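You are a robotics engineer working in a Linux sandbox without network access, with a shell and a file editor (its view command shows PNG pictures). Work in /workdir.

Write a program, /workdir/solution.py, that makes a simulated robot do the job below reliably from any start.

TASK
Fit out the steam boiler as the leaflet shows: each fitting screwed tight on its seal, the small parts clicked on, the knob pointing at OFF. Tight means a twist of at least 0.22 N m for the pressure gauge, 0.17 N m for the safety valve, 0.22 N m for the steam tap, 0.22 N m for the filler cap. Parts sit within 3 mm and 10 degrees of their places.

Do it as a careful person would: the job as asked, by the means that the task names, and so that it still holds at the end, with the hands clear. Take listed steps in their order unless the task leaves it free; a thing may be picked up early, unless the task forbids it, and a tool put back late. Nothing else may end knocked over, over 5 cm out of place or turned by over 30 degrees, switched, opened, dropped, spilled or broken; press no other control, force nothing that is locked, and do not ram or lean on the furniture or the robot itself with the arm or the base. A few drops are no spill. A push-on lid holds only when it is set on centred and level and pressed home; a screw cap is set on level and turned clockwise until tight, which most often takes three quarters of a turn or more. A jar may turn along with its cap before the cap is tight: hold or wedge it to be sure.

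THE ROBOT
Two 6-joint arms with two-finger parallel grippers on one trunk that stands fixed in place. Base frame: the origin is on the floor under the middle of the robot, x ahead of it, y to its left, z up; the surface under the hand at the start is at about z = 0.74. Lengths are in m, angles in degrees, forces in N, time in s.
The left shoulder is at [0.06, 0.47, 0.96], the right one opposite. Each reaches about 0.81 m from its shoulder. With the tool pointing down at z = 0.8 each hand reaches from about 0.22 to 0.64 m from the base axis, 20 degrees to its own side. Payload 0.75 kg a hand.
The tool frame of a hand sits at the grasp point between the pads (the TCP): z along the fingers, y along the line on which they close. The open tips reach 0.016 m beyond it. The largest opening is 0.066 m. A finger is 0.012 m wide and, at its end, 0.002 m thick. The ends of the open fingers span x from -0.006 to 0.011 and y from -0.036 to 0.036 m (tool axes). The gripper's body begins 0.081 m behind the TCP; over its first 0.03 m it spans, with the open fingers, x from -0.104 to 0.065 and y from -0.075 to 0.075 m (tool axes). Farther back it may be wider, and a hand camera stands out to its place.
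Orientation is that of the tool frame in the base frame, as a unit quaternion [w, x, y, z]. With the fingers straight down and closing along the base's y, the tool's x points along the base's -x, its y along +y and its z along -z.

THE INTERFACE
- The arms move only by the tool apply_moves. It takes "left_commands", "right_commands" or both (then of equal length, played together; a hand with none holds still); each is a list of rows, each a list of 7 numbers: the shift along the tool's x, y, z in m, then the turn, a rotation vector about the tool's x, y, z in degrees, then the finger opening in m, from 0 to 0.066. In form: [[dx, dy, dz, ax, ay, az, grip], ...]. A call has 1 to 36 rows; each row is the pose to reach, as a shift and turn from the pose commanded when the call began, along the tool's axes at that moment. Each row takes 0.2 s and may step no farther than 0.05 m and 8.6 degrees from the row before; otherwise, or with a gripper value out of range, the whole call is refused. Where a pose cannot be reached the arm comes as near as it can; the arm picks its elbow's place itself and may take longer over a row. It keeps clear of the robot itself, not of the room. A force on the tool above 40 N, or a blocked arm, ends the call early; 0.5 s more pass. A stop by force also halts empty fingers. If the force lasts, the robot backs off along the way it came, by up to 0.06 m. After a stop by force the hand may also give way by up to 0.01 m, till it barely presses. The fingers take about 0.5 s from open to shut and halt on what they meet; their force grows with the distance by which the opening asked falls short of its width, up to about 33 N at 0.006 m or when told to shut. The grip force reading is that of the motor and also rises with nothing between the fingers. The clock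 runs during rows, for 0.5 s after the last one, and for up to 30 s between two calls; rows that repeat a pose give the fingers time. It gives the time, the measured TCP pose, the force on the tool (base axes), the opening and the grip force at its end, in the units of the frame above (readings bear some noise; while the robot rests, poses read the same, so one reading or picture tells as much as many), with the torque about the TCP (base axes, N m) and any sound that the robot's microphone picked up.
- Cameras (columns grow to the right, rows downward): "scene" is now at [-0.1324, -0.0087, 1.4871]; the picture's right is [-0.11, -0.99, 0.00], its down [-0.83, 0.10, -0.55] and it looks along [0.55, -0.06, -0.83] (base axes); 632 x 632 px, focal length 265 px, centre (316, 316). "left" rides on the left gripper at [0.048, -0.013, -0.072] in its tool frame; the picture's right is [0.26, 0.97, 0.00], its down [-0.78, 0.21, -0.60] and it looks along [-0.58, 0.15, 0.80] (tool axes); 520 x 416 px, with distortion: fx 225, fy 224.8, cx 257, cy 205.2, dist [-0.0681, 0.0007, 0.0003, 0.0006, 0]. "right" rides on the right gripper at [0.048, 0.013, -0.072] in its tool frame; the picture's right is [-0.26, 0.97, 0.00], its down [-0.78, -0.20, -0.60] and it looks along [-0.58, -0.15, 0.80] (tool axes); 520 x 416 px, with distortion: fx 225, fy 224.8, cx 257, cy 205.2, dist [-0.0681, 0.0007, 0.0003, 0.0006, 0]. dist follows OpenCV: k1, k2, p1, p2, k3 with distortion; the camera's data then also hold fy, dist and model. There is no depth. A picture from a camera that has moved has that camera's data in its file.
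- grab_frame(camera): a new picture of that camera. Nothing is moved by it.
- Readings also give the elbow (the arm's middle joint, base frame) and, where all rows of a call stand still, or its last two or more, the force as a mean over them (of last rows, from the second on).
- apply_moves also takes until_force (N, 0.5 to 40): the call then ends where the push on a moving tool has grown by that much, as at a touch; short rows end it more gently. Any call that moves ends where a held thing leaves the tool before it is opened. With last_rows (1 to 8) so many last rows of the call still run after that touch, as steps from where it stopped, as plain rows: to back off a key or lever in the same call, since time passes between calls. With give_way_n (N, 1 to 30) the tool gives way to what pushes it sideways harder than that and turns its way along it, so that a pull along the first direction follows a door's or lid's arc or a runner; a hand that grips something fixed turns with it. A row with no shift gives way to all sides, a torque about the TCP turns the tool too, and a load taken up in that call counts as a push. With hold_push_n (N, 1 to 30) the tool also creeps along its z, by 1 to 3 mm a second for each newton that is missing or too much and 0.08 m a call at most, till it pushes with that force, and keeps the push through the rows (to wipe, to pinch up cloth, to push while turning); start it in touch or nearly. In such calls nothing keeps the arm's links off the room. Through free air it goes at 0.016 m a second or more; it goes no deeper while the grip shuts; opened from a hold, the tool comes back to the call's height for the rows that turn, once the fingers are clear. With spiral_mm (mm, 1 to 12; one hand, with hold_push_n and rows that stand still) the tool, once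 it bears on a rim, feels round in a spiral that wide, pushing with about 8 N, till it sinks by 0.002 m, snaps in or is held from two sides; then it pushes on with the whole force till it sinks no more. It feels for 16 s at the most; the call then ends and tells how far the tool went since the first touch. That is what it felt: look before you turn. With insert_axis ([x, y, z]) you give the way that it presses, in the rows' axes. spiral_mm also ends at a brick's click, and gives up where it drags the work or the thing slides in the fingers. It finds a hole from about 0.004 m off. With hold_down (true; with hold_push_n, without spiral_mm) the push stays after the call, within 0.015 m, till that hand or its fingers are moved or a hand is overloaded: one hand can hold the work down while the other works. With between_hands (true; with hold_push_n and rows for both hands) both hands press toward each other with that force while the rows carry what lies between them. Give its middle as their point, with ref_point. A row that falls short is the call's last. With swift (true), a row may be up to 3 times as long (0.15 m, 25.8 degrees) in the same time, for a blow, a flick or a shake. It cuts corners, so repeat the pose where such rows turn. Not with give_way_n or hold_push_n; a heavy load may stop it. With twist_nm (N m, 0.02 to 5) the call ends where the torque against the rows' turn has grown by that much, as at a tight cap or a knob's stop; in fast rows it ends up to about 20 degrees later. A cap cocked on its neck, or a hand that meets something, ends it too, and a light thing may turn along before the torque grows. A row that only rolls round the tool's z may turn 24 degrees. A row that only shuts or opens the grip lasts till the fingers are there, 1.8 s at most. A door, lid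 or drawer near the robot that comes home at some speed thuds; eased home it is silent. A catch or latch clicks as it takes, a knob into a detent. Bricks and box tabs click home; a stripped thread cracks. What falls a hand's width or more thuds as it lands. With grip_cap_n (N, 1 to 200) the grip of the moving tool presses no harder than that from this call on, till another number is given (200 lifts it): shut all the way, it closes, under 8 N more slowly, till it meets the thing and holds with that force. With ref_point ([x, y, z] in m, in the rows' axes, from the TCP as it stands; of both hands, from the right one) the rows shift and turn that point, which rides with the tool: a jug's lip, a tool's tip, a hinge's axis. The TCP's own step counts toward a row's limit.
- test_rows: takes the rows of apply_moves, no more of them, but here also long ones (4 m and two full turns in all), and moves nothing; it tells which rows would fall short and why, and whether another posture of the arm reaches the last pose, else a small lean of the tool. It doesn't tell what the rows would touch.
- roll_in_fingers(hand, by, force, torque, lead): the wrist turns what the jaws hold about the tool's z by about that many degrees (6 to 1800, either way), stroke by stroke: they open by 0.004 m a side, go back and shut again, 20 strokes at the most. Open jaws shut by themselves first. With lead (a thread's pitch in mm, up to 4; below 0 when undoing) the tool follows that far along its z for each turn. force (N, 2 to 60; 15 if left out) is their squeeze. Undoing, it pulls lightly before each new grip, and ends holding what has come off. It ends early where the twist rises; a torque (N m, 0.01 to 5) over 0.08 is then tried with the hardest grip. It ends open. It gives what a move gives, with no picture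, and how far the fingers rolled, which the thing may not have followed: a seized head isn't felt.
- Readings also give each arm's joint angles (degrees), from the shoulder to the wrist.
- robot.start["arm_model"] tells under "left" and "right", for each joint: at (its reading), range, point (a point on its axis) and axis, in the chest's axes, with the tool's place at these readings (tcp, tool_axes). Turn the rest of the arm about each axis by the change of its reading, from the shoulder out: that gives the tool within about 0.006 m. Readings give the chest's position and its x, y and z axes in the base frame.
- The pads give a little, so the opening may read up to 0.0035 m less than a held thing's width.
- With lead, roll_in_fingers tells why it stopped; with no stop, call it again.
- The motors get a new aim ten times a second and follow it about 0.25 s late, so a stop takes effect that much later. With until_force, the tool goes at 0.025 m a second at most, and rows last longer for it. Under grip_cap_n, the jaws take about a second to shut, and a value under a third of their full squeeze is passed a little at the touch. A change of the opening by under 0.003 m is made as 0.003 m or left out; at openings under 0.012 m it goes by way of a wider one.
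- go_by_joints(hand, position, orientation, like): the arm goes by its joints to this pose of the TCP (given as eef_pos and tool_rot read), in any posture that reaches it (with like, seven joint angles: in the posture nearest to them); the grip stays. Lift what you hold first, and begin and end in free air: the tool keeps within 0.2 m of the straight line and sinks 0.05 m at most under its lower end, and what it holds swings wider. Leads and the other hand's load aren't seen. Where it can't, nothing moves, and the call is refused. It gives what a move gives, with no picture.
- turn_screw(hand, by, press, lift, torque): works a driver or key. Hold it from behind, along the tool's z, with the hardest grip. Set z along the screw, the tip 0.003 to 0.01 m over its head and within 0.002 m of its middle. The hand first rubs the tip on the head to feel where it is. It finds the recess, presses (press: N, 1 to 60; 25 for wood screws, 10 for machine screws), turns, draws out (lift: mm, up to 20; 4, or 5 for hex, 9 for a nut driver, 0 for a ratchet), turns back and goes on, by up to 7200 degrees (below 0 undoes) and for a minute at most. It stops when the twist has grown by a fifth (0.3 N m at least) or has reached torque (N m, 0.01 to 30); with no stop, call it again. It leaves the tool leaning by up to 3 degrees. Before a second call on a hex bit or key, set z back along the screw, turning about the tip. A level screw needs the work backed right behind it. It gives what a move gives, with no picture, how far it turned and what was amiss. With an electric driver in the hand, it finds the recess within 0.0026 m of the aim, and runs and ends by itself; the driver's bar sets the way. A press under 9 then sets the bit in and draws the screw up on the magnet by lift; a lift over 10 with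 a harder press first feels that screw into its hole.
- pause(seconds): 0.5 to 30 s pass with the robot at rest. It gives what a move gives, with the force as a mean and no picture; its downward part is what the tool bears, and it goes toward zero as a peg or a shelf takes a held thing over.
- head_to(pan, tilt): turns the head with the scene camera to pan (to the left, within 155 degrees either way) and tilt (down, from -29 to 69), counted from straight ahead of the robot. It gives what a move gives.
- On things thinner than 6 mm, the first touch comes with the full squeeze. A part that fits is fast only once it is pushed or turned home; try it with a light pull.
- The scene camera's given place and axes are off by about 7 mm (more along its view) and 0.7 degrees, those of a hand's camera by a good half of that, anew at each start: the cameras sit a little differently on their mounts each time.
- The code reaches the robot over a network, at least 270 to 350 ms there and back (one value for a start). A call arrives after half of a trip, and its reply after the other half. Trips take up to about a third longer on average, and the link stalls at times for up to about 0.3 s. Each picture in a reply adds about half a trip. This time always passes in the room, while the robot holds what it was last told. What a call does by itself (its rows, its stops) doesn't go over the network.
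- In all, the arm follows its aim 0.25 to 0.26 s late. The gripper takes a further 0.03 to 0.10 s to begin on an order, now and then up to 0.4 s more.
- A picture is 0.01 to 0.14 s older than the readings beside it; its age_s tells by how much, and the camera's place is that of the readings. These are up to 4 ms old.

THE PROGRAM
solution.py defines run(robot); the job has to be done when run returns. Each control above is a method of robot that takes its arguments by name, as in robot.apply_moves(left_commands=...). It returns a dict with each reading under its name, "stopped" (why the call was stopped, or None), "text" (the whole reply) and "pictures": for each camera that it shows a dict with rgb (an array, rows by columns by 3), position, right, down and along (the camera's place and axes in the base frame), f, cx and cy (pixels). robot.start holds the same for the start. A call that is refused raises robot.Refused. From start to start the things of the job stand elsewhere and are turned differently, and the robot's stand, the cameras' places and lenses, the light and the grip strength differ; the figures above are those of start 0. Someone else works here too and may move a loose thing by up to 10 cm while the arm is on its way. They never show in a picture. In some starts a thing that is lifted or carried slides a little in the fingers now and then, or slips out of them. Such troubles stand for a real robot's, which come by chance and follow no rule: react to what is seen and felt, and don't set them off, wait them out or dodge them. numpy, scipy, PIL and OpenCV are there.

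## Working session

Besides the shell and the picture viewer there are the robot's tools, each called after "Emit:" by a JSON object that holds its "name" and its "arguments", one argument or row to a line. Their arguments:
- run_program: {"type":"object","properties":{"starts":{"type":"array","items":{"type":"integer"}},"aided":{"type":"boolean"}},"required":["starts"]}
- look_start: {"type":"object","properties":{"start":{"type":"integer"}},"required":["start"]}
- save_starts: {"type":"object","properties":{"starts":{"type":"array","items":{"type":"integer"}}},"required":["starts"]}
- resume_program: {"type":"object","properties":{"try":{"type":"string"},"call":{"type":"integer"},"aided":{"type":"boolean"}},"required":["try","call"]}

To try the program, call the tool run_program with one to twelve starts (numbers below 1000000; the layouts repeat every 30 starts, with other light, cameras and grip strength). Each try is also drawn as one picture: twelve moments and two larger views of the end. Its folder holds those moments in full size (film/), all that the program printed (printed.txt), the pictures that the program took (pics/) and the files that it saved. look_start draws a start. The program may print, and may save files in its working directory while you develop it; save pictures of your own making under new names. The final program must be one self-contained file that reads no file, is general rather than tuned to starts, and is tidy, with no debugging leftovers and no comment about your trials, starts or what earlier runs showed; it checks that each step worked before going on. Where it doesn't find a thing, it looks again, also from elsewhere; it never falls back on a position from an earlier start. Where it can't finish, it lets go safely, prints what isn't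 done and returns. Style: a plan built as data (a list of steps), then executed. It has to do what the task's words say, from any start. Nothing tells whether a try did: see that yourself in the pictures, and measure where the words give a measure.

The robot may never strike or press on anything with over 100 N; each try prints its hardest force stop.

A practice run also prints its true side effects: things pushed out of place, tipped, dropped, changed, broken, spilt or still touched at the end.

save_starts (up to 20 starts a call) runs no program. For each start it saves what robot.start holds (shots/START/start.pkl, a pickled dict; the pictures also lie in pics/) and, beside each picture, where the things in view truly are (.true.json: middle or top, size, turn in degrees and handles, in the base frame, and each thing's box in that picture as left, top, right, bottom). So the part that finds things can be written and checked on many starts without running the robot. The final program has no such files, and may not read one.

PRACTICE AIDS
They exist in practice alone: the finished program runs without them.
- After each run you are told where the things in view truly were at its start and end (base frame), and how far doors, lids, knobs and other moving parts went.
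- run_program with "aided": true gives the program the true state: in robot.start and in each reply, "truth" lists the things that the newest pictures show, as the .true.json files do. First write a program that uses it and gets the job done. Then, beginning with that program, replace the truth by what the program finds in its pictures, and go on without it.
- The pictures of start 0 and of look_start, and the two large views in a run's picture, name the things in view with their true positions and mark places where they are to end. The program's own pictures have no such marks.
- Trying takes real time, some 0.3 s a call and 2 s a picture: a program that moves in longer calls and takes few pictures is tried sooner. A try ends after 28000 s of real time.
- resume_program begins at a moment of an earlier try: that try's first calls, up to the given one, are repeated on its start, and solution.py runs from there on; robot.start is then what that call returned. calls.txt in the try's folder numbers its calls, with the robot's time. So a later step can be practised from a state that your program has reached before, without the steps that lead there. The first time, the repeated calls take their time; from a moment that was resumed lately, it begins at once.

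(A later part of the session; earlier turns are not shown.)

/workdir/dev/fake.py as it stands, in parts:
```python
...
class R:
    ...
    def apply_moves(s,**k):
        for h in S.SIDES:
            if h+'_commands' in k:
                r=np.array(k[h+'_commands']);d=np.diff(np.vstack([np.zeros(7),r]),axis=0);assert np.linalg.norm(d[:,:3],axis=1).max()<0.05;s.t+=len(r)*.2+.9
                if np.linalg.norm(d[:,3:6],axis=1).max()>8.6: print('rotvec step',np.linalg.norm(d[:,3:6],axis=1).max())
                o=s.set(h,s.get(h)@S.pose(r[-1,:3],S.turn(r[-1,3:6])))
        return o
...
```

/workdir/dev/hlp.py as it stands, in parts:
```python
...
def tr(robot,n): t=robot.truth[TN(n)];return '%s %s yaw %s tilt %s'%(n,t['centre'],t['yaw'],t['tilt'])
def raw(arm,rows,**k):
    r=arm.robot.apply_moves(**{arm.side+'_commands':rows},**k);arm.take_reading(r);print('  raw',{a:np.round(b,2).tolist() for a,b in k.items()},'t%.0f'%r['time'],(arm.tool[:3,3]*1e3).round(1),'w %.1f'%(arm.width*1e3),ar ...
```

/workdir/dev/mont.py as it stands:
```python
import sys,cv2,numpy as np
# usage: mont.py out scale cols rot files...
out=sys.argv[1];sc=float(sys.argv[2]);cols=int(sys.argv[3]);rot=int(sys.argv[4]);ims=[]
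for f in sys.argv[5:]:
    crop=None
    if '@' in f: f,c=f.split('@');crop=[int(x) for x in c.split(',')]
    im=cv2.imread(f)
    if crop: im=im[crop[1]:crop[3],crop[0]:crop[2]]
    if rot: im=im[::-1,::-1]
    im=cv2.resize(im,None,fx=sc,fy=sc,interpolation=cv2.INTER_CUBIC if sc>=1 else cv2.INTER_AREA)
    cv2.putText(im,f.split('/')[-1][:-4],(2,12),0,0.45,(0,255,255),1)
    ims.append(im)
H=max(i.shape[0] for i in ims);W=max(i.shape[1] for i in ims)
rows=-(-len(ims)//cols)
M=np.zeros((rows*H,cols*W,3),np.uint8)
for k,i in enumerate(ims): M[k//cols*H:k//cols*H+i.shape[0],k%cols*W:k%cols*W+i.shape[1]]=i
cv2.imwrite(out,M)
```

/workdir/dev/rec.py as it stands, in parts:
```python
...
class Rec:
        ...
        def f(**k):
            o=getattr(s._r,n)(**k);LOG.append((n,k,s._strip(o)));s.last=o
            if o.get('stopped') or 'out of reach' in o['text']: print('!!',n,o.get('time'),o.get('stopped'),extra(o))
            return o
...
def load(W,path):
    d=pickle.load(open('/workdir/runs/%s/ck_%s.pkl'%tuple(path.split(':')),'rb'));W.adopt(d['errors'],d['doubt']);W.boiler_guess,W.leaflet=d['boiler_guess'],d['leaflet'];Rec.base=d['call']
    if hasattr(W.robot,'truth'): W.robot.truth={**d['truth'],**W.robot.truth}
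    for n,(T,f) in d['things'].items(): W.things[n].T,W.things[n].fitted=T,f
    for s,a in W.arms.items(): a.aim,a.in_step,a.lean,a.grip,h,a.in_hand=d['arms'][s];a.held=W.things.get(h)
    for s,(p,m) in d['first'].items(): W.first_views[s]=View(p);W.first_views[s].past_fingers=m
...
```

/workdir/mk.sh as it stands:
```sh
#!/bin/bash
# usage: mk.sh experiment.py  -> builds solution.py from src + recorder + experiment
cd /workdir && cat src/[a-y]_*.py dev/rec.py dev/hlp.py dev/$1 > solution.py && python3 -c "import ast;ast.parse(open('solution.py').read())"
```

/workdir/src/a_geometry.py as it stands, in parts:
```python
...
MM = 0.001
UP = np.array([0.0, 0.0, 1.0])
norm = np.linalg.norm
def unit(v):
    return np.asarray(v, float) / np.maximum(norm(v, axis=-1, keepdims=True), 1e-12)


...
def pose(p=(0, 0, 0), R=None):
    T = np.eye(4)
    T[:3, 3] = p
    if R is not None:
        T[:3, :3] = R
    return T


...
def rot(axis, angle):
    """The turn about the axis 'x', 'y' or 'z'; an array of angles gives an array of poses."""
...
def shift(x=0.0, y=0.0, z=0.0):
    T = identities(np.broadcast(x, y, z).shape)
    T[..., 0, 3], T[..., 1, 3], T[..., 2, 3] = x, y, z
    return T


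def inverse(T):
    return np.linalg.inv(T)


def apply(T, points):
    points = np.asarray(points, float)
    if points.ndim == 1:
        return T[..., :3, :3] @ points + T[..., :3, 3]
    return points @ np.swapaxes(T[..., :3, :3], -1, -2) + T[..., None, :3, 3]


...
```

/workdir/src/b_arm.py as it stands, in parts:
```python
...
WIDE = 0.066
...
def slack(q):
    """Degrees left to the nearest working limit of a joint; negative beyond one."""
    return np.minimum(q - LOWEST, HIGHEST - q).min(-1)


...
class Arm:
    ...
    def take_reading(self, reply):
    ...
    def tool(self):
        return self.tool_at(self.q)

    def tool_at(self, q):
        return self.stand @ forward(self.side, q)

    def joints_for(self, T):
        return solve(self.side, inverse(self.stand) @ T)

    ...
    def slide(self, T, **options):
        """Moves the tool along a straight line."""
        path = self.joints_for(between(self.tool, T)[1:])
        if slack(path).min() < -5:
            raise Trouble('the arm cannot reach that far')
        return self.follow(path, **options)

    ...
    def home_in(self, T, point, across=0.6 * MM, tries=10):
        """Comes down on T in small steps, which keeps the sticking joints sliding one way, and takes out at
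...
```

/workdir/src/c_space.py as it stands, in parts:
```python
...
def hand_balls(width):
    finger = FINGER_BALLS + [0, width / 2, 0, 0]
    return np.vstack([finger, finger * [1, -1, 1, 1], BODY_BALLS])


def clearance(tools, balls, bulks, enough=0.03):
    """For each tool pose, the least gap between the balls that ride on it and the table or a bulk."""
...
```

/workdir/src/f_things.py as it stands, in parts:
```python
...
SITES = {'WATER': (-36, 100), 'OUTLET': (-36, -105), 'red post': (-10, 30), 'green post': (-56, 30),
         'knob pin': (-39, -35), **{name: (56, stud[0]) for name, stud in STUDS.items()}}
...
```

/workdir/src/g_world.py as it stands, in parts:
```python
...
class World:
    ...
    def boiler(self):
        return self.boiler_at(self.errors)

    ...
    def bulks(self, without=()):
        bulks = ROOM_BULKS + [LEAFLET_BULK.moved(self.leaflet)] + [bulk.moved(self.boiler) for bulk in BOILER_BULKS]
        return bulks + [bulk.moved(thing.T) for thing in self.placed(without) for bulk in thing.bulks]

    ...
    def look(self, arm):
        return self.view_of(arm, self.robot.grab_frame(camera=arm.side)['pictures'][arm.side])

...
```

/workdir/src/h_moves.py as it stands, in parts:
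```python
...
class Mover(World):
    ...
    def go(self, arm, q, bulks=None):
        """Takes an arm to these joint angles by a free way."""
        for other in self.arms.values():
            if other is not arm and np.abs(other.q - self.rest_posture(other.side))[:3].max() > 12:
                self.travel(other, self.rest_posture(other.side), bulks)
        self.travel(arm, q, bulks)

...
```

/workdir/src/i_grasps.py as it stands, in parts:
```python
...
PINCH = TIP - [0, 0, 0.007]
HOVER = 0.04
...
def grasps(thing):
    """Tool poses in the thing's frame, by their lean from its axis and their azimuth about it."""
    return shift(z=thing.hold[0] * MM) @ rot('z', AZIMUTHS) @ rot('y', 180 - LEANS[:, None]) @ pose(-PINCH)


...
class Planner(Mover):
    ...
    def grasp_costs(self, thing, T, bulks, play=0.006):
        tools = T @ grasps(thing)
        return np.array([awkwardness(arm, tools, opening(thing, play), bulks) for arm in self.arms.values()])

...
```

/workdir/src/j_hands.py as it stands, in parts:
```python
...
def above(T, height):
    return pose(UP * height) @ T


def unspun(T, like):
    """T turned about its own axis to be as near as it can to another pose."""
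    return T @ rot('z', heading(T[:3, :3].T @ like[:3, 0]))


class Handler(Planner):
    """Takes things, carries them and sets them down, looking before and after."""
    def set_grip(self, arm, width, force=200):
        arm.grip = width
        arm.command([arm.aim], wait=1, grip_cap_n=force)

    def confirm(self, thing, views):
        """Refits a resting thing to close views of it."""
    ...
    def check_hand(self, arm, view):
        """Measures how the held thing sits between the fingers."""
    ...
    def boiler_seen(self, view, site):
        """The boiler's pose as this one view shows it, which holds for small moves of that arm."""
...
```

View /tmp/m.png

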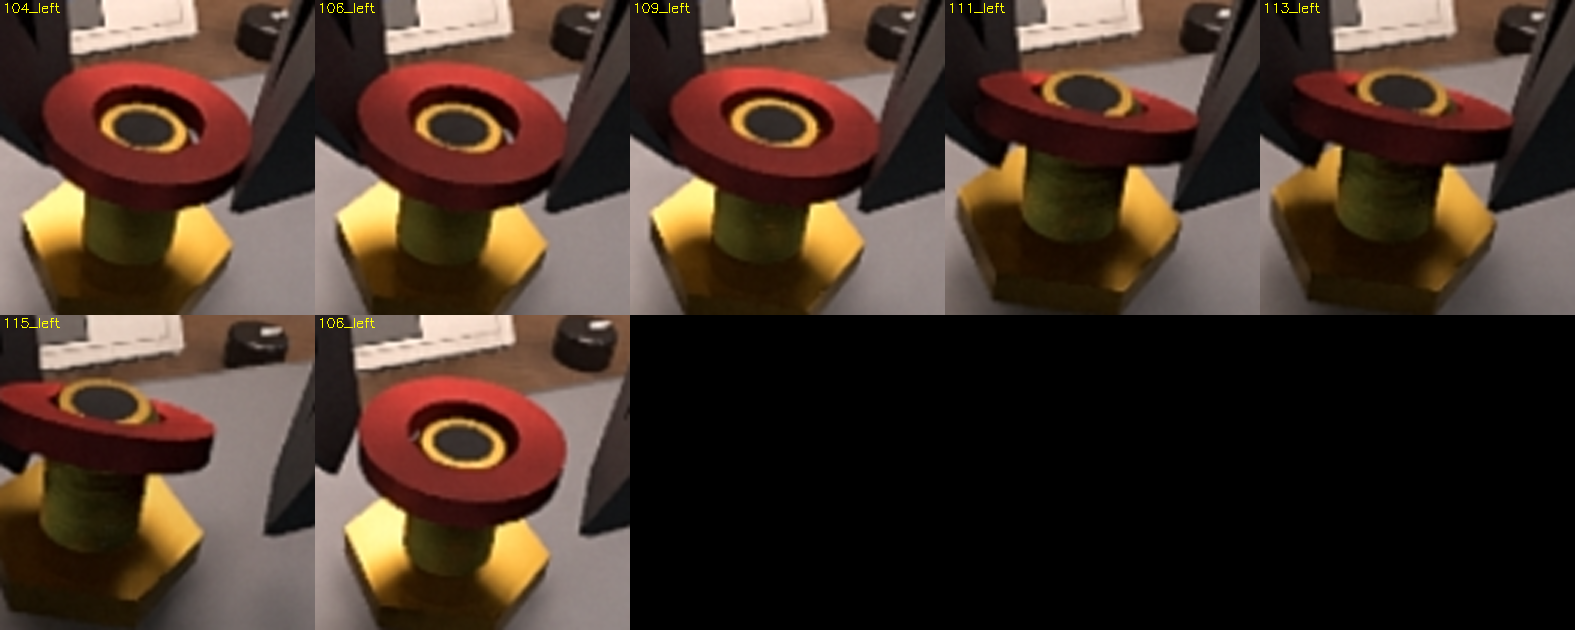

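```bash
cd /workdir/dev && cat > e13.py <<'E'
def main(robot):
    W=Handler(robot);load(W,'013_start0:survey');arm=W.arms['left'];down=(arm.tool[:3,:3].T@-UP).tolist()
    raw(arm,[[0,0,0,0,0,0,0]]*2,grip_cap_n=200)
    r=raw(arm,[[0,0,0,0,0,0,0]]*8,hold_push_n=3,insert_axis=down,spiral_mm=3);W.look(arm);print(tr(robot,'red seal'));print(r['text'][-900:]);print([k for k in r if not k.startswith(('left','right'))])
    raw(arm,[[0,0,0,0,0,0,0.034]]*3);W.look(arm);print(tr(robot,'red seal'))
E
cd .. && ./mk.sh e13.py
```

```text
(no output)
```

Emit:
{"name": "resume_program", "arguments": {
  "try": "019_start0",
  "call": 77,
  "aided": true
}}

```text
start 0: the program ran to its end; ended at 185 s after 5 calls; force stops 0; side effects: none; picture: runs/022_start0/film.png
truly, at the start (base frame, m): blue seal middle [0.454, 0.379, 0.764], turned -118.0 degrees; red seal middle [0.421, 0.317, 0.764], turned -118.0 degrees; green seal middle [0.52, 0.344, 0.764], turned -118.0 degrees; black seal middle [0.487, 0.282, 0.764], turned -118.0 degrees; strainer middle [0.291, 0.23, 0.759], turned 105.0 degrees; pressure gauge middle [0.568, -0.437, 0.762], turned 49.0 degrees; safety valve middle [0.642, -0.297, 0.753], turned 118.0 degrees; steam tap middle [0.306, -0.402, 0.751], turned 27.0 degrees; filler cap middle [0.57, -0.311, 0.773], turned 96.0 degrees; red handwheel middle [0.374, -0.261, 0.748], turned -95.0 degrees; green lamp lens middle [0.317, -0.006, 0.748], turned -40.0 degrees; heat knob middle [0.69, -0.181, 0.75], turned -176.0 degrees; blue outlet stopper middle [0.388, -0.465, 0.75], turned -123.0 degrees; stopper stand middle [0.305, -0.205, 0.75], turned -90.0 degrees; seal board middle [0.473, 0.329, 0.754], turned -118.0 degrees
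truly, at the end (base frame, m): blue seal middle [0.453, 0.379, 0.764], turned -118.0 degrees; red seal middle [0.496, 0.004, 0.862], turned -70.0 degrees; green seal middle [0.519, 0.344, 0.764], turned -118.0 degrees; black seal middle [0.486, 0.282, 0.764], turned -118.0 degrees; strainer middle [0.291, 0.23, 0.759], turned 105.0 degrees; pressure gauge middle [0.568, -0.437, 0.762], turned 49.0 degrees; safety valve middle [0.642, -0.297, 0.753], turned 118.0 degrees; steam tap middle [0.306, -0.402, 0.751], turned 27.0 degrees; filler cap middle [0.57, -0.311, 0.773], turned 96.0 degrees; red handwheel middle [0.374, -0.261, 0.748], turned -95.0 degrees; green lamp lens middle [0.317, -0.006, 0.748], turned -40.0 degrees; heat knob middle [0.69, -0.181, 0.75], turned -176.0 degrees; blue outlet stopper middle [0.388, -0.465, 0.75], turned -123.0 degrees; leaflet middle [0.787, 0.07, 0.873], turned -85.0 degrees; stopper stand middle [0.305, -0.205, 0.75], turned -90.0 degrees; fitting board middle [0.5, -0.305, 0.75], turned -90.0 degrees
  raw {'grip_cap_n': 200} t174 [491.    5.9 870. ] w 24.8 [-3.  4.  1.] []
!! apply_moves 182.0 stopped in row 8 (left hand): it sank and bears again, or is held from two sides; the commanded pose is now the measured one ['the left tool went since the first touch: [0.0004, 0.0, -0.0016]', 'stopped in row 8 (left hand): it sank and bears again, or is held from two sides; the commanded pose is now the measured one']
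  raw {'hold_push_n': 3, 'insert_axis': [0.38, 0.04, 0.92], 'spiral_mm': 3} t182 [492.2   4.4 867.9] w 24.8 [-1.  3.  3.] ['the left tool went since the first touch: [0.0004, 0.0, -0.0016]', 'stopped in row 8 (left hand): it sank and bears again, or is held from two sides; the commanded pose is now the measured one']
red seal [0.496, 0.004, 0.862] yaw -70.0 tilt 1
]
left_gripper_width: 0.0248
left_grasp_force: 31.3
left_joint angles: [46.3, 46.9, 0.0, 56.1, 1.9, 51.9, 8.7]
left_elbow: [0.2391, 0.282, 1.121]
right_eef_pos: [0.3015, -0.4181, 1.0618]
right_tool_rot: [0.002, -0.13, 0.991, 0.007]
right_contact_force: [-2.4, -1.6, -2.0]
right_mean force: [9.78, 0.85, 3.87]
right_ft_torque: [0.17, -0.23, 0.0]
right_gripper_width: 0.0661
right_grasp_force: 0.1
right_joint angles: [11.4, -21.4, 0.0, 111.3, 0.9, 89.9, -3.6]
right_elbow: [0.0072, -0.4811, 1.2611]
left joints allow a turn about the tool's z of: [180.0, -160.0]
the left tool went since the first touch: [0.0004, 0.0, -0.0016]
chest position: [-0.0003, 0.0003, 0.9599]
chest axes: [[1.0, 0.0, 0.0003], [0.0, 1.0, -0.0001], [-0.0003, 0.0001, 1.0]]
head pan, tilt: [-6.6, 56.4]
stopped in row 8 (left hand): it sank and bears again, or is held from two sides; the commanded pose is now the measured one
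['stopped', 'text', 'time', 'the left tool went since the first touch', 'chest position', 'chest axes', 'head pan, tilt', 'stopped in row 8 (left hand)', 'truth', 'pictures']
  raw {} t184 [492.6   4.8 868. ] w 33.6 [-1.  1. -0.] []
red seal [0.496, 0.004, 0.862] yaw -70.0 tilt 1
```

```bash
cd /workdir/dev && cat >> hlp.py <<'E'
def top_look(W,arm,p,d=0.11):
    best=None
    for az in range(0,360,10):
        for tl in (0,8,16):
          for a2 in range(0,360 if tl else 1,45):
            C=pose(p)@rot('z',a2)@rot('y',tl)@rot('z',az)@rot('x',180)@shift(z=-d);T=C@inverse(arm.mount);q=arm.joints_for(T)
            s=min(slack(q),8)-tl*3
            if slack(q)>0 and (best is None or s>best[0]) and clearance(T,hand_balls(WIDE),W.bulks())[0]>.008: best=(s,q,tl)
    print('top look tilt',best[2]);arm.grip=WIDE;W.go(arm,best[1]);return W.look(arm)
def raw_up(arm,h=.04,g=None):
    up=arm.tool[:3,:3].T@UP;raw(arm,[list(up*h*k/4)+[0,0,0,arm.width if g is None else g] for k in (1,2,3,4)]);arm.in_step=False
E
cat > e13.py <<'E'
def main(robot):
    W=Handler(robot);load(W,'013_start0:survey');arm=W.arms['left'];raw_up(arm,.05,.04);W.arms['right'].in_step=False
    top_look(W,arm,apply(W.boiler,[.056,0,.023]),.125);print(tr(robot,'red seal'))
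E
cd .. && ./mk.sh e13.py; tail -3 runs/022_start0/calls.txt runs/020_start0/calls.txt
```

```text
tail: option used in invalid context -- 3
```

Emit:
{"name": "resume_program", "arguments": {
  "try": "022_start0",
  "call": 82,
  "aided": true
}}

```text
start 0: the program ran to its end; ended at 194 s after 4 calls; force stops 0; side effects: none; picture: runs/023_start0/film.png
truly, at the start (base frame, m): blue seal middle [0.454, 0.379, 0.764], turned -118.0 degrees; red seal middle [0.421, 0.317, 0.764], turned -118.0 degrees; green seal middle [0.52, 0.344, 0.764], turned -118.0 degrees; black seal middle [0.487, 0.282, 0.764], turned -118.0 degrees; strainer middle [0.291, 0.23, 0.759], turned 105.0 degrees; pressure gauge middle [0.568, -0.437, 0.762], turned 49.0 degrees; safety valve middle [0.642, -0.297, 0.753], turned 118.0 degrees; steam tap middle [0.306, -0.402, 0.751], turned 27.0 degrees; filler cap middle [0.57, -0.311, 0.773], turned 96.0 degrees; red handwheel middle [0.374, -0.261, 0.748], turned -95.0 degrees; green lamp lens middle [0.317, -0.006, 0.748], turned -40.0 degrees; heat knob middle [0.69, -0.181, 0.75], turned -176.0 degrees; blue outlet stopper middle [0.388, -0.465, 0.75], turned -123.0 degrees; stopper stand middle [0.305, -0.205, 0.75], turned -90.0 degrees; seal board middle [0.473, 0.329, 0.754], turned -118.0 degrees
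truly, at the end (base frame, m): blue seal middle [0.453, 0.379, 0.764], turned -118.0 degrees; red seal middle [0.496, 0.004, 0.862], turned -70.0 degrees; green seal middle [0.519, 0.344, 0.764], turned -118.0 degrees; black seal middle [0.486, 0.282, 0.764], turned -118.0 degrees; strainer middle [0.291, 0.23, 0.759], turned 105.0 degrees; pressure gauge middle [0.568, -0.437, 0.762], turned 49.0 degrees; safety valve middle [0.642, -0.297, 0.753], turned 118.0 degrees; steam tap middle [0.306, -0.402, 0.751], turned 27.0 degrees; filler cap middle [0.57, -0.311, 0.773], turned 96.0 degrees; red handwheel middle [0.374, -0.261, 0.748], turned -95.0 degrees; red lamp lens middle [0.598, 0.043, 0.748], turned 179.0 degrees; green lamp lens middle [0.317, -0.006, 0.748], turned -40.0 degrees; heat knob middle [0.69, -0.181, 0.75], turned -176.0 degrees; blue outlet stopper middle [0.388, -0.465, 0.75], turned -123.0 degrees; leaflet middle [0.787, 0.07, 0.873], turned -85.0 degrees; stopper stand middle [0.305, -0.205, 0.75], turned -90.0 degrees
  raw {} t186 [490.5   7.3 895. ] w 39.5 [-2.  2. -8.] []
top look tilt 0
red seal [0.496, 0.004, 0.862] yaw -70.0 tilt 1
```

```bash
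cd /workdir/dev; P=../runs/023_start0/pics; python3 mont.py /tmp/m.png 9 2 0 $(ls $P/*.png | tail -1)@212,160,302,250 $(ls ../runs/022_start0/pics/*.png | tail -2| head -1)@212,135,302,225
```

```text
(no output)
```

View /tmp/m.png

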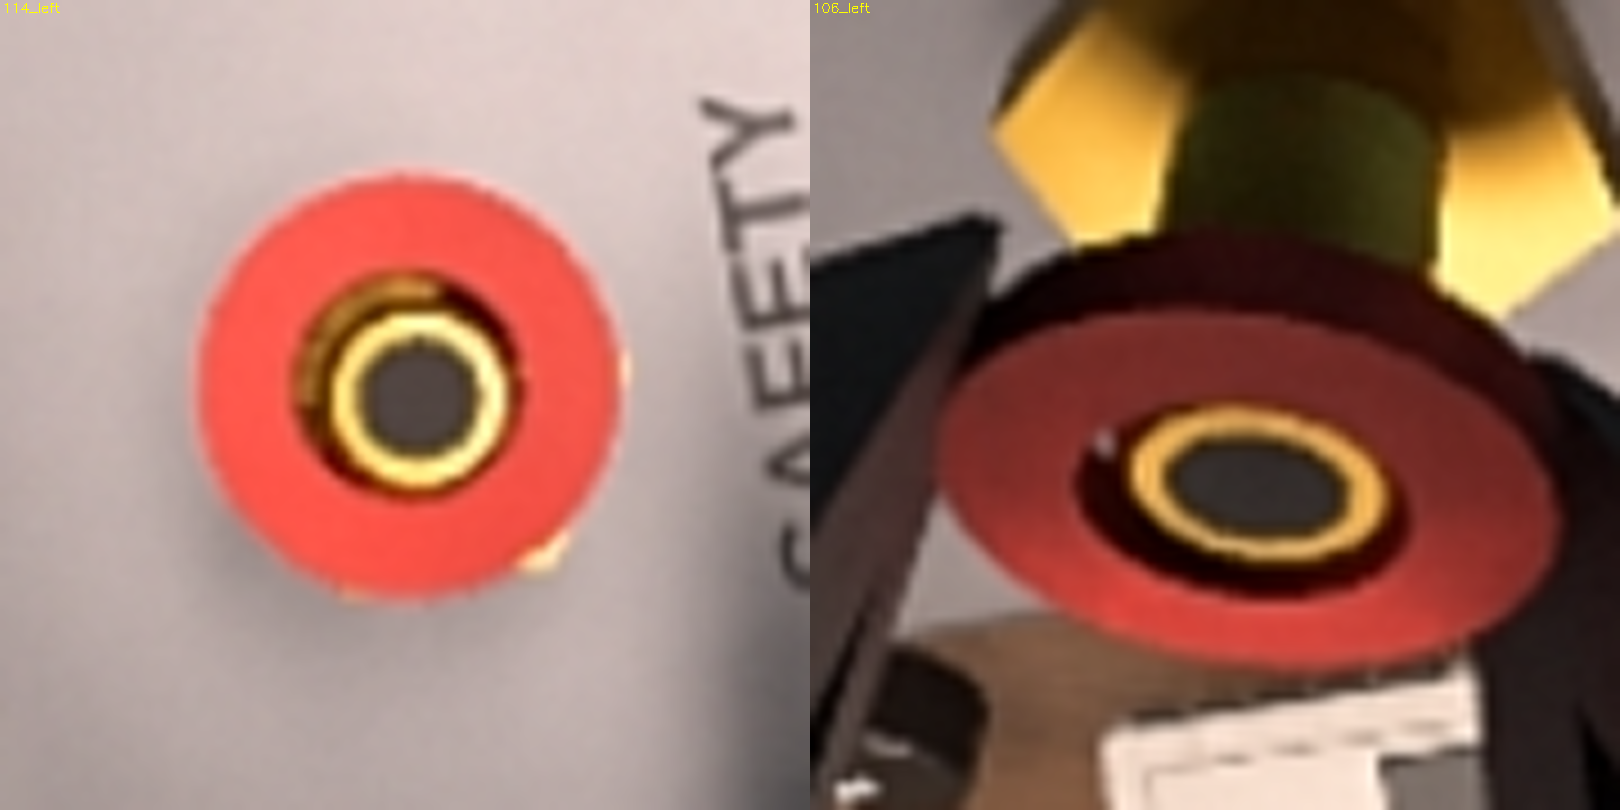

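```bash
cd /workdir/dev && cat > e13.py <<'E'
def circle(arm,radii,g=0,per=8):
    R=arm.tool[:3,:3].T;a=np.arange(len(radii))*2*np.pi/per
    return [list(R@[r*np.cos(b),r*np.sin(b),0])+[0,0,0,g] for r,b in zip(radii,a)]
def main(robot):
    W=Handler(robot);load(W,'013_start0:survey');arm=W.arms['left'];down=(arm.tool[:3,:3].T@-UP).tolist()
    for r in (1.5,2.5,3.5):
        raw(arm,circle(arm,np.r_[np.linspace(.5,r,8),[r]*8,r/2,0]*MM),hold_push_n=1,insert_axis=down);W.look(arm);print(tr(robot,'red seal'))
        if robot.truth['red seal']['centre'][2]<0.856: break
    raw(arm,[[0,0,0,0,0,0,0.034]]*3);W.look(arm);print(tr(robot,'red seal'))
E
cd .. && ./mk.sh e13.py
```

```text
(no output)
```

Emit:
{"name": "resume_program", "arguments": {
  "try": "019_start0",
  "call": 77,
  "aided": true
}}

```text
start 0: the program ran to its end; ended at 191 s after 8 calls; force stops 0; side effects: none; picture: runs/024_start0/film.png
truly, at the start (base frame, m): blue seal middle [0.454, 0.379, 0.764], turned -118.0 degrees; red seal middle [0.421, 0.317, 0.764], turned -118.0 degrees; green seal middle [0.52, 0.344, 0.764], turned -118.0 degrees; black seal middle [0.487, 0.282, 0.764], turned -118.0 degrees; strainer middle [0.291, 0.23, 0.759], turned 105.0 degrees; pressure gauge middle [0.568, -0.437, 0.762], turned 49.0 degrees; safety valve middle [0.642, -0.297, 0.753], turned 118.0 degrees; steam tap middle [0.306, -0.402, 0.751], turned 27.0 degrees; filler cap middle [0.57, -0.311, 0.773], turned 96.0 degrees; red handwheel middle [0.374, -0.261, 0.748], turned -95.0 degrees; green lamp lens middle [0.317, -0.006, 0.748], turned -40.0 degrees; heat knob middle [0.69, -0.181, 0.75], turned -176.0 degrees; blue outlet stopper middle [0.388, -0.465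, 0.75], turned -123.0 degrees; stopper stand middle [0.305, -0.205, 0.75], turned -90.0 degrees; seal board middle [0.473, 0.329, 0.754], turned -118.0 degrees
truly, at the end (base frame, m): blue seal middle [0.453, 0.379, 0.764], turned -118.0 degrees; red seal middle [0.496, 0.004, 0.861], turned -66.0 degrees; green seal middle [0.519, 0.344, 0.764], turned -118.0 degrees; black seal middle [0.486, 0.282, 0.764], turned -118.0 degrees; strainer middle [0.291, 0.23, 0.759], turned 105.0 degrees; pressure gauge middle [0.568, -0.437, 0.762], turned 49.0 degrees; safety valve middle [0.642, -0.297, 0.753], turned 118.0 degrees; steam tap middle [0.306, -0.402, 0.751], turned 27.0 degrees; filler cap middle [0.57, -0.311, 0.773], turned 96.0 degrees; red handwheel middle [0.374, -0.261, 0.748], turned -95.0 degrees; green lamp lens middle [0.317, -0.006, 0.748], turned -40.0 degrees; heat knob middle [0.69, -0.181, 0.75], turned -176.0 degrees; blue outlet stopper middle [0.388, -0.465, 0.75], turned -123.0 degrees; leaflet middle [0.787, 0.07, 0.873], turned -85.0 degrees; stopper stand middle [0.305, -0.205, 0.75], turned -90.0 degrees; fitting board middle [0.5, -0.305, 0.75], turned -90.0 degrees
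  raw {'hold_push_n': 1, 'insert_axis': [0.38, 0.04, 0.92]} t177 [492.3   4.3 868.1] w 24.8 [ 6. -4.  6.] []
red seal [0.496, 0.004, 0.862] yaw -70.0 tilt 2
  raw {'hold_push_n': 1, 'insert_axis': [0.38, 0.04, 0.92]} t182 [492.8   4.  867.9] w 24.8 [ 13. -12.  11.] []
red seal [0.496, 0.004, 0.862] yaw -69.0 tilt 3
  raw {'hold_push_n': 1, 'insert_axis': [0.38, 0.04, 0.92]} t188 [493.2   3.9 866.7] w 24.1 [ 2. -1.  6.] []
red seal [0.496, 0.004, 0.861] yaw -66.0 tilt 7
  raw {} t190 [492.1   3.  866.2] w 34.3 [ 5. -5.  6.] []
red seal [0.496, 0.004, 0.861] yaw -66.0 tilt 7
```

```bash
cd /workdir/dev && cat lib.py t13.py; cat ../runs/024_start0/pics/$(ls ../runs/024_start0/pics | head -1) | cut -c1-700; tail -n 12 ../runs/024_start0/calls.txt | cut -c1-200
```

```text
import os;os.environ['OMP_NUM_THREADS']=os.environ['OPENBLAS_NUM_THREADS']='1'
import sys,glob,pickle,json,time
exec(''.join(open(f).read() for f in sorted(glob.glob('/workdir/src/[a-y]_*.py'))))
np.set_printoptions(precision=2,suppress=True,linewidth=200)
def getlog(run): return pickle.load(open(f'/workdir/runs/{run}/log.pkl','rb'))
def things_of(t): return {a['name']:a for a in (t.get('things',[]) if isinstance(t,dict) else t or [])}
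def pics(run):
    """(index in log, camera, picture dict, last reading, truth)"""
    LOG=getlog(run);files={c:sorted(glob.glob(f'/workdir/runs/{run}/pics/*_{c}.png')) for c in('left','right','scene')};cnt={c:0 for c in files};out=[];last=None
    for i,(n,a,o) in enumerate(LOG):
        if 'left_eef_pos' in o: last=o
        for c,p in o.get('pictures',{}).items():
            f=files[c][cnt[c]];cnt[c]+=1;p=dict(p);p['rgb']=cv2.imread(f)[:,:,::-1].copy();p['file']=f;out.append((i,c,p,last,things_of(o.get('truth'))))
    return LOG,out
def overlay(v,outs,scale=3,crop=True,size=256,flip=True):
    im=cv2.resize(v.rgb[:,:,::-1].copy(),None,fx=scale,fy=scale,interpolation=cv2.INTER_CUBIC);U=[]
    for o in outs:
        if not o.count: continue
        uv=v.project(o.points);U.append(uv)
        for p,g in zip(uv,o.weight*(np.abs(o.offset)<0.8)): cv2.circle(im,tuple(np.round(((p+0.5)*scale-0.5)*8).astype(int)),7,(255,255,0) if g>0.25 else (255,0,255),-1,cv2.LINE_AA,3)
    if crop and U:
        U=np.vstack(U);a,b=U.min(0),U.max(0);m=((a+b)/2*scale).astype(int)+900;r=min(int(max((b-a).max(),20)*scale*.62),890);im=cv2.copyMakeBorder(im,900,900,900,900,0)[m[1]-r:m[1]+r,m[0]-r:m[0]+r]
    if crop: im=cv2.resize(im,(size,size),interpolation=cv2.INTER_AREA)
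    return np.ascontiguousarray(im[::-1,::-1] if flip else im)
def sheet(ims,cols,out='/workdir/dev/m.png'):
    ims=list(ims)
    while len(ims)%cols: ims.append(ims[0]*0)
    cv2.imwrite(out,np.vstack([np.hstack(ims[i:i+cols]) for i in range(0,len(ims),cols)]))
from lib import *
exec(open('e6.py').read())
class R: pass
def replay(run,n=40):
    LOG,P=pics(run);r=R();r.start=LOG[0][2];W=Mover(r);TR={}
    for a in P: TR.update(a[4])
    ok=W.find_fixtures([a for a in P if a[1]=='scene'][1][2]);cnt={'left':0,'right':0}
    for i,c,p,o,t in [a for a in P if a[1]!='scene'][:n]:
        W.arms[c].take_reading(o);v=W.view_of(W.arms[c],p)
        if i==0: W.calibrate_mount(v)
        cnt[c]+=W.calibrate_on_boiler(v,cnt[c]<4)
    W.calibrate_afresh(W.views);return W,TR
if __name__=='__main__':
  for run in sys.argv[1:]:
    t0=time.time();W,TR=replay(run);t1=time.time();W.identify(W.views);print(run,'%.0f %.0f'%(t1-t0,time.time()-t1),end=' ');report(W,TR)
{"position": [0.4326, 0.0449, 0.9234], "right": [0.3999, 0.896, -0.1931], "down": [0.5538, -0.0683, 0.8299], "along": [0.7304, -0.4387, -0.5234], "f": 225.0, "cx": 257.0, "cy": 205.2, "fy": 224.8, "dist": [-0.0681, 0.0007, 0.0003, 0.0006, 0], "model": "radial", "age_s": 0.034}
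74 169.9 s apply_moves
75 171.0 s apply_moves
76 172.1 s apply_moves
77 172.5 s grab_frame
78 177.2 s apply_moves
79 177.6 s grab_frame
80 182.2 s apply_moves
81 182.6 s grab_frame
82 187.8 s apply_moves
83 188.1 s grab_frame
84 190.0 s apply_moves
85 190.4 s grab_frame
```

```bash
cd /workdir/dev && cat >> hlp.py <<'E'
def last_fit(run,kind,k=-1):
    return [kw for n,kw,o in pickle.load(open('/workdir/runs/%s/log.pkl'%run,'rb')) if n=='note:fit' and kw['kind']==kind][k]
def offset(W,arm,site):
    global VERBOSE
    keep,VERBOSE=VERBOSE,False
    v=W.look(arm);W.check_hand(arm,v);B=W.boiler_seen(v,site);X=inverse(B@shift(*np.array(SITES[site])*MM))@arm.tool@arm.in_hand;VERBOSE=keep
    print('   rel',(X[:3,3]*1e3).round(1),'axis',np.degrees(X[:2,2]).round(1),'tool',(arm.tool[:3,3]*1e3).round(1),tr(W.robot,arm.held.name));return X
E
cat > e13.py <<'E'
def main(robot):
    W=Handler(robot);load(W,'013_start0:survey');arm=W.arms['left'];down=(arm.tool[:3,:3].T@-UP).tolist()
    arm.held=W.things['red seal'];f=last_fit('019_start0','hand');arm.in_hand=inverse(arm.tool_at(f['q']))@f['T'];R=arm.tool[:3,:3].T
    mv=lambda v,**k:arm.take_reading(robot.apply_moves(left_commands=[list(R@np.array(v)*MM)+[0,0,0,0]]*2,**k))
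    X=offset(W,arm,'SAFETY')
    for i in range(5):
        mv([0,0,0],hold_push_n=1,insert_axis=down);X=offset(W,arm,'SAFETY')
        if X[2,3]<.018: break
        for k in range(8):
            if X[2,3]<.0235: mv([0,0,8]);print('up',end='')
            elif norm(X[:2,3])>.35*MM: mv(np.r_[-X[:2,3]*1e3,0]);print('side',end='')
            else: break
            X=offset(W,arm,'SAFETY')
E
cd .. && ./mk.sh e13.py
```

```text
(no output)
```

Emit:
{"name": "resume_program", "arguments": {
  "try": "019_start0",
  "call": 77,
  "aided": true
}}

```text
start 0: the program ran to its end; ended at 230 s after 61 calls; force stops 0; side effects: boiler safety seal is still touched; picture: runs/025_start0/film.png
truly, at the start (base frame, m): blue seal middle [0.454, 0.379, 0.764], turned -118.0 degrees; red seal middle [0.421, 0.317, 0.764], turned -118.0 degrees; green seal middle [0.52, 0.344, 0.764], turned -118.0 degrees; black seal middle [0.487, 0.282, 0.764], turned -118.0 degrees; strainer middle [0.291, 0.23, 0.759], turned 105.0 degrees; pressure gauge middle [0.568, -0.437, 0.762], turned 49.0 degrees; safety valve middle [0.642, -0.297, 0.753], turned 118.0 degrees; steam tap middle [0.306, -0.402, 0.751], turned 27.0 degrees; filler cap middle [0.57, -0.311, 0.773], turned 96.0 degrees; red handwheel middle [0.374, -0.261, 0.748], turned -95.0 degrees; green lamp lens middle [0.317, -0.006, 0.748], turned -40.0 degrees; heat knob middle [0.69, -0.181, 0.75], turned -176.0 degrees; blue outlet stopper middle [0.388, -0.465, 0.75], turned -123.0 degrees; stopper stand middle [0.305, -0.205, 0.75], turned -90.0 degrees; seal board middle [0.473, 0.329, 0.754], turned -118.0 degrees
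truly, at the end (base frame, m): blue seal middle [0.453, 0.379, 0.764], turned -118.0 degrees; red seal middle [0.495, 0.006, 0.872], turned -68.0 degrees; green seal middle [0.519, 0.344, 0.764], turned -118.0 degrees; black seal middle [0.486, 0.282, 0.764], turned -118.0 degrees; strainer middle [0.291, 0.23, 0.759], turned 105.0 degrees; pressure gauge middle [0.568, -0.437, 0.762], turned 49.0 degrees; safety valve middle [0.642, -0.297, 0.753], turned 118.0 degrees; steam tap middle [0.306, -0.402, 0.751], turned 27.0 degrees; filler cap middle [0.57, -0.311, 0.773], turned 96.0 degrees; red handwheel middle [0.374, -0.261, 0.748], turned -95.0 degrees; green lamp lens middle [0.317, -0.006, 0.748], turned -40.0 degrees; heat knob middle [0.69, -0.181, 0.75], turned -176.0 degrees; blue outlet stopper middle [0.388, -0.465, 0.75], turned -123.0 degrees; leaflet middle [0.787, 0.07, 0.873], turned -85.0 degrees; stopper stand middle [0.305, -0.205, 0.75], turned -90.0 degrees; fitting board middle [0.5, -0.305, 0.75], turned -90.0 degrees
l [0.494, 0.006, 0.873] yaw -69.0 tilt 3
   rel [-0.   0.7 30.5] axis [ 1.  -2.1] tool [490.8   7.  879.9] red seal [0.495, 0.006, 0.873] yaw -68.0 tilt 3
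side   rel [-0.1  0.7 30.5] axis [ 1. -2.] tool [491.    6.7 880.1] red seal [0.495, 0.006, 0.873] yaw -68.0 tilt 3
side   rel [ 0.7 -0.2 32. ] axis [ 0.9 -1.8] tool [491.5   5.7 881.7] red seal [0.495, 0.005, 0.875] yaw -68.0 tilt 3
side   rel [ 0.7 -0.2 32.1] axis [ 1.1 -1.7] tool [491.5   5.7 881.7] red seal [0.495, 0.005, 0.875] yaw -68.0 tilt 3
side   rel [ 0.7 -0.1 32.1] axis [ 1.1 -1.8] tool [491.5   5.7 881.7] red seal [0.495, 0.005, 0.875] yaw -68.0 tilt 3
side   rel [-0.2  0.8 29.7] axis [ 1.  -1.9] tool [490.6   6.8 879.4] red seal [0.494, 0.006, 0.872] yaw -68.0 tilt 3
side   rel [-0.5  0.7 29.8] axis [ 1.1 -2. ] tool [490.4   6.6 879.4] red seal [0.494, 0.006, 0.872] yaw -68.0 tilt 3
side   rel [-0.6  0.7 29.9] axis [ 1.1 -2.1] tool [490.4   6.6 879.4] red seal [0.494, 0.006, 0.872] yaw -68.0 tilt 3
side   rel [ 0.9 -0.8 33.5] axis [ 0.8 -1.9] tool [491.7   5.2 883.1] red seal [0.496, 0.005, 0.876] yaw -68.0 tilt 2
   rel [ 0.7 -1.  33.5] axis [ 0.9 -1.8] tool [491.5   4.9 883.1] red seal [0.495, 0.004, 0.876] yaw -68.0 tilt 2
side   rel [ 0.8 -1.1 32.6] axis [ 0.9 -1.7] tool [491.8   5.1 882.3] red seal [0.495, 0.004, 0.875] yaw -68.0 tilt 2
side   rel [ 0.8 -1.2 32.4] axis [ 1.  -1.5] tool [491.7   5.1 882.2] red seal [0.495, 0.004, 0.875] yaw -68.0 tilt 2
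side   rel [-1.8  1.4 26. ] axis [ 1.7 -2.4] tool [489.    7.2 875.5] red seal [0.493, 0.007, 0.869] yaw -68.0 tilt 3
side   rel [-1.3  0.7 27.4] axis [ 1.4 -2.1] tool [489.6   6.7 877. ] red seal [0.493, 0.006, 0.87] yaw -68.0 tilt 3
side   rel [-0.1 -0.6 31.3] axis [ 1.1 -1.6] tool [490.9   5.6 880.9] red seal [0.495, 0.005, 0.874] yaw -68.0 tilt 3
side   rel [ 0.  -0.5 31.2] axis [ 1.2 -1.5] tool [490.9   5.6 880.9] red seal [0.495, 0.005, 0.874] yaw -68.0 tilt 3
side   rel [ 0.1 -0.4 31.3] axis [ 1.1 -1.6] tool [491.1   5.7 880.9] red seal [0.495, 0.005, 0.874] yaw -68.0 tilt 3
side   rel [ 0.1 -0.3 31.3] axis [ 1.2 -1.6] tool [491.1   5.7 880.9] red seal [0.495, 0.005, 0.874] yaw -68.0 tilt 3
   rel [ 0.3 -0.5 30.5] axis [ 1.1 -1.5] tool [491.1   5.6 880.3] red seal [0.495, 0.005, 0.873] yaw -68.0 tilt 3
side   rel [ 0.1  0.2 29.4] axis [ 1.1 -1.7] tool [490.8   6.1 879.1] red seal [0.495, 0.006, 0.872] yaw -68.0 tilt 3
   rel [ 0.2  0.1 28.8] axis [ 1.1 -1.7] tool [491.    6.3 878.9] red seal [0.495, 0.006, 0.872] yaw -68.0 tilt 3
```

```bash
cd /workdir; head -14 runs/025_start0/printed.txt | cut -c1-160
```

```text
   rel [-0.1  0.2 20.7] axis [-0.  -0.2] tool [491.   6. 870.] red seal [0.495, 0.006, 0.863] yaw -71.0 tilt 0
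   rel [-0.1  0.2 20.7] axis [-0.1 -0.2] tool [491.    5.9 870. ] red seal [0.495, 0.006, 0.863] yaw -71.0 tilt 0
up   rel [-0.4  0.6 20.8] axis [ 0.1 -0.5] tool [490.8   6.3 870.1] red seal [0.494, 0.006, 0.863] yaw -71.0 tilt 1
up   rel [-1.4  1.1 23.1] axis [ 1.3 -2.1] tool [489.6   6.9 872.5] red seal [0.493, 0.006, 0.866] yaw -69.0 tilt 3
up   rel [-2.8  2.  27.1] axis [ 1.3 -1.8] tool [489.1   7.4 875.7] red seal [0.494, 0.006, 0.871] yaw -69.0 tilt 3
side   rel [ 2.  -2.5 39.4] axis [ 1.3 -1.4] tool [492.7   3.8 888.1] red seal [0.496, 0.003, 0.882] yaw -69.0 tilt 2
side   rel [ 0.8 -1.6 36.5] axis [ 1.  -1.5] tool [491.8   4.5 886.2] red seal [0.496, 0.004, 0.879] yaw -69.0 tilt 2
side   rel [-1.2  0.3 30.3] axis [ 1.1 -2. ] tool [489.9   6.3 879.8] red seal [0.494, 0.006, 0.873] yaw -69.0 tilt 3
side   rel [-1.1  0.4 30.3] axis [ 1.  -2.1] tool [490.    6.5 879.8] red seal [0.494, 0.006, 0.873] yaw -69.0 tilt 3
side   rel [-0.3  1.  30.2] axis [ 1. -2.] tool [490.7   7.1 879.9] red seal [0.494, 0.006, 0.873] yaw -69.0 tilt 3
   rel [-0.   0.7 30.5] axis [ 1.  -2.1] tool [490.8   7.  879.9] red seal [0.495, 0.006, 0.873] yaw -68.0 tilt 3
side   rel [-0.1  0.7 30.5] axis [ 1. -2.] tool [491.    6.7 880.1] red seal [0.495, 0.006, 0.873] yaw -68.0 tilt 3
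side   rel [ 0.7 -0.2 32. ] axis [ 0.9 -1.8] tool [491.5   5.7 881.7] red seal [0.495, 0.005, 0.875] yaw -68.0 tilt 3
side   rel [ 0.7 -0.2 32.1] axis [ 1.1 -1.7] tool [491.5   5.7 881.7] red seal [0.495, 0.005, 0.875] yaw -68.0 tilt 3
```

```bash
cd /workdir/dev && cat > e13.py <<'E'
def main(robot):
    W=Handler(robot);load(W,'013_start0:survey')
    for a in W.arms.values(): a.in_step=False
    arm=W.arms['right'];th=W.things['red seal'];th.T=W.boiler@shift(.0567,-.0007,.0215);arm.grip=.044
    want=unit([-.68,.75,0]);c=W.grasp_costs(th,th.T,W.bulks([th]))[1];G=grasps(th)
    c=c+20*(1-np.abs((th.T@G)[...,:3,1]@want));i=np.unravel_index(c.argmin(),c.shape);g=G[i];print(c.min(),(th.T@g)[:3,1])
    planned,views=th.T,[];W.go(arm,arm.joints_for(above(planned@g,HOVER)))
    for h in (.016,.008):
        views.append(W.look(arm));W.confirm(th,views);target=pose(want*.003)@unspun(th.T,planned)@g;W.slide(arm,above(target,h),.1)
    arm.home_in(target,PINCH);W.look(arm)
    for w in (38,35,32,29,26):
        W.set_grip(arm,w*MM,3);W.look(arm);print(w,arm.width,tr(robot,'red seal'))
E
cd .. && ./mk.sh e13.py
```

```text
(no output)
```

Emit:
{"name": "resume_program", "arguments": {
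  "try": "023_start0",
  "call": 86,
  "aided": true
}}

```text
start 0: the program ran to its end; ended at 227 s after 26 calls; force stops 0; side effects: boiler safety seal is still touched; picture: runs/026_start0/film.png
truly, at the start (base frame, m): blue seal middle [0.454, 0.379, 0.764], turned -118.0 degrees; red seal middle [0.421, 0.317, 0.764], turned -118.0 degrees; green seal middle [0.52, 0.344, 0.764], turned -118.0 degrees; black seal middle [0.487, 0.282, 0.764], turned -118.0 degrees; strainer middle [0.291, 0.23, 0.759], turned 105.0 degrees; pressure gauge middle [0.568, -0.437, 0.762], turned 49.0 degrees; safety valve middle [0.642, -0.297, 0.753], turned 118.0 degrees; steam tap middle [0.306, -0.402, 0.751], turned 27.0 degrees; filler cap middle [0.57, -0.311, 0.773], turned 96.0 degrees; red handwheel middle [0.374, -0.261, 0.748], turned -95.0 degrees; green lamp lens middle [0.317, -0.006, 0.748], turned -40.0 degrees; heat knob middle [0.69, -0.181, 0.75], turned -176.0 degrees; blue outlet stopper middle [0.388, -0.465, 0.75], turned -123.0 degrees; stopper stand middle [0.305, -0.205, 0.75], turned -90.0 degrees; seal board middle [0.473, 0.329, 0.754], turned -118.0 degrees
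truly, at the end (base frame, m): blue seal middle [0.453, 0.379, 0.764], turned -118.0 degrees; red seal middle [0.495, 0.004, 0.862], turned -70.0 degrees; green seal middle [0.519, 0.344, 0.764], turned -118.0 degrees; black seal middle [0.486, 0.282, 0.764], turned -118.0 degrees; strainer middle [0.291, 0.23, 0.759], turned 105.0 degrees; safety valve middle [0.642, -0.297, 0.753], turned 118.0 degrees; steam tap middle [0.306, -0.402, 0.751], turned 27.0 degrees; filler cap middle [0.57, -0.311, 0.773], turned 96.0 degrees; red handwheel middle [0.374, -0.261, 0.748], turned -95.0 degrees; red lamp lens middle [0.598, 0.043, 0.748], turned 179.0 degrees; green lamp lens middle [0.317, -0.006, 0.748], turned -40.0 degrees; heat knob middle [0.69, -0.181, 0.75], turned -176.0 degrees; blue outlet stopper middle [0.388, -0.465, 0.75], turned -123.0 degrees; leaflet middle [0.787, 0.07, 0.873], turned -85.0 degrees; stopper stand middle [0.305, -0.205, 0.75], turned -90.0 degrees; fitting board middle [0.5, -0.305, 0.75], turned -90.0 degrees
0.27510934589468483 [-0.71  0.71  0.  ]
 #1 confirm 0.80 red seal d=[-1.  -0.8 -2.5 -0.   0.  -0.1] tilt 0.1 (1)
 #2 confirm 0.67 red seal d=[ 0.3  0.2  0.1 -0.1  0.1  1.5] tilt 0.2 (1)
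38 0.0371 red seal [0.496, 0.004, 0.862] yaw -70.0 tilt 1
35 0.0339 red seal [0.496, 0.004, 0.862] yaw -70.0 tilt 1
32 0.0329 red seal [0.496, 0.004, 0.862] yaw -70.0 tilt 1
29 0.029 red seal [0.496, 0.004, 0.862] yaw -70.0 tilt 1
26 0.0252 red seal [0.495, 0.004, 0.862] yaw -70.0 tilt 1
```

```bash
cd /workdir/dev; P=../runs/026_start0/pics; ls $P/*.png | tr '\n' ' '; python3 mont.py /tmp/m.png 2.5 4 1 $(for f in $(ls $P/*.png | tail -8); do echo $f@195,125,345,245; done); python3 -c "
import cv2;print(cv2.imread('/workdir/runs/026_start0/film.png').shape)"; ls ../runs/026_start0/film; ls ../runs/00[4-9]*/ -d
```

```text
../runs/026_start0/pics/114_left.png ../runs/026_start0/pics/120_right.png ../runs/026_start0/pics/123_right.png ../runs/026_start0/pics/132_right.png ../runs/026_start0/pics/135_right.png ../runs/026_start0/pics/137_right.png ../runs/026_start0/pics/139_right.png ../runs/026_start0/pics/141_right.png ../runs/026_start0/pics/143_right.png (1000, 1280, 3)
00_184s.png
01_184s.png
02_195s.png
03_195s.png
04_195s.png
05_207s.png
06_207s.png
07_218s.png
08_218s.png
09_218s.png
10_227s.png
11_227s.png
../runs/004_start0/
../runs/005_start0/
../runs/006_start0/
../runs/007_start0/
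../runs/008_start0/
../runs/009_start0/
../runs/009_start1/
../runs/009_start2/
../runs/009_start3/
```

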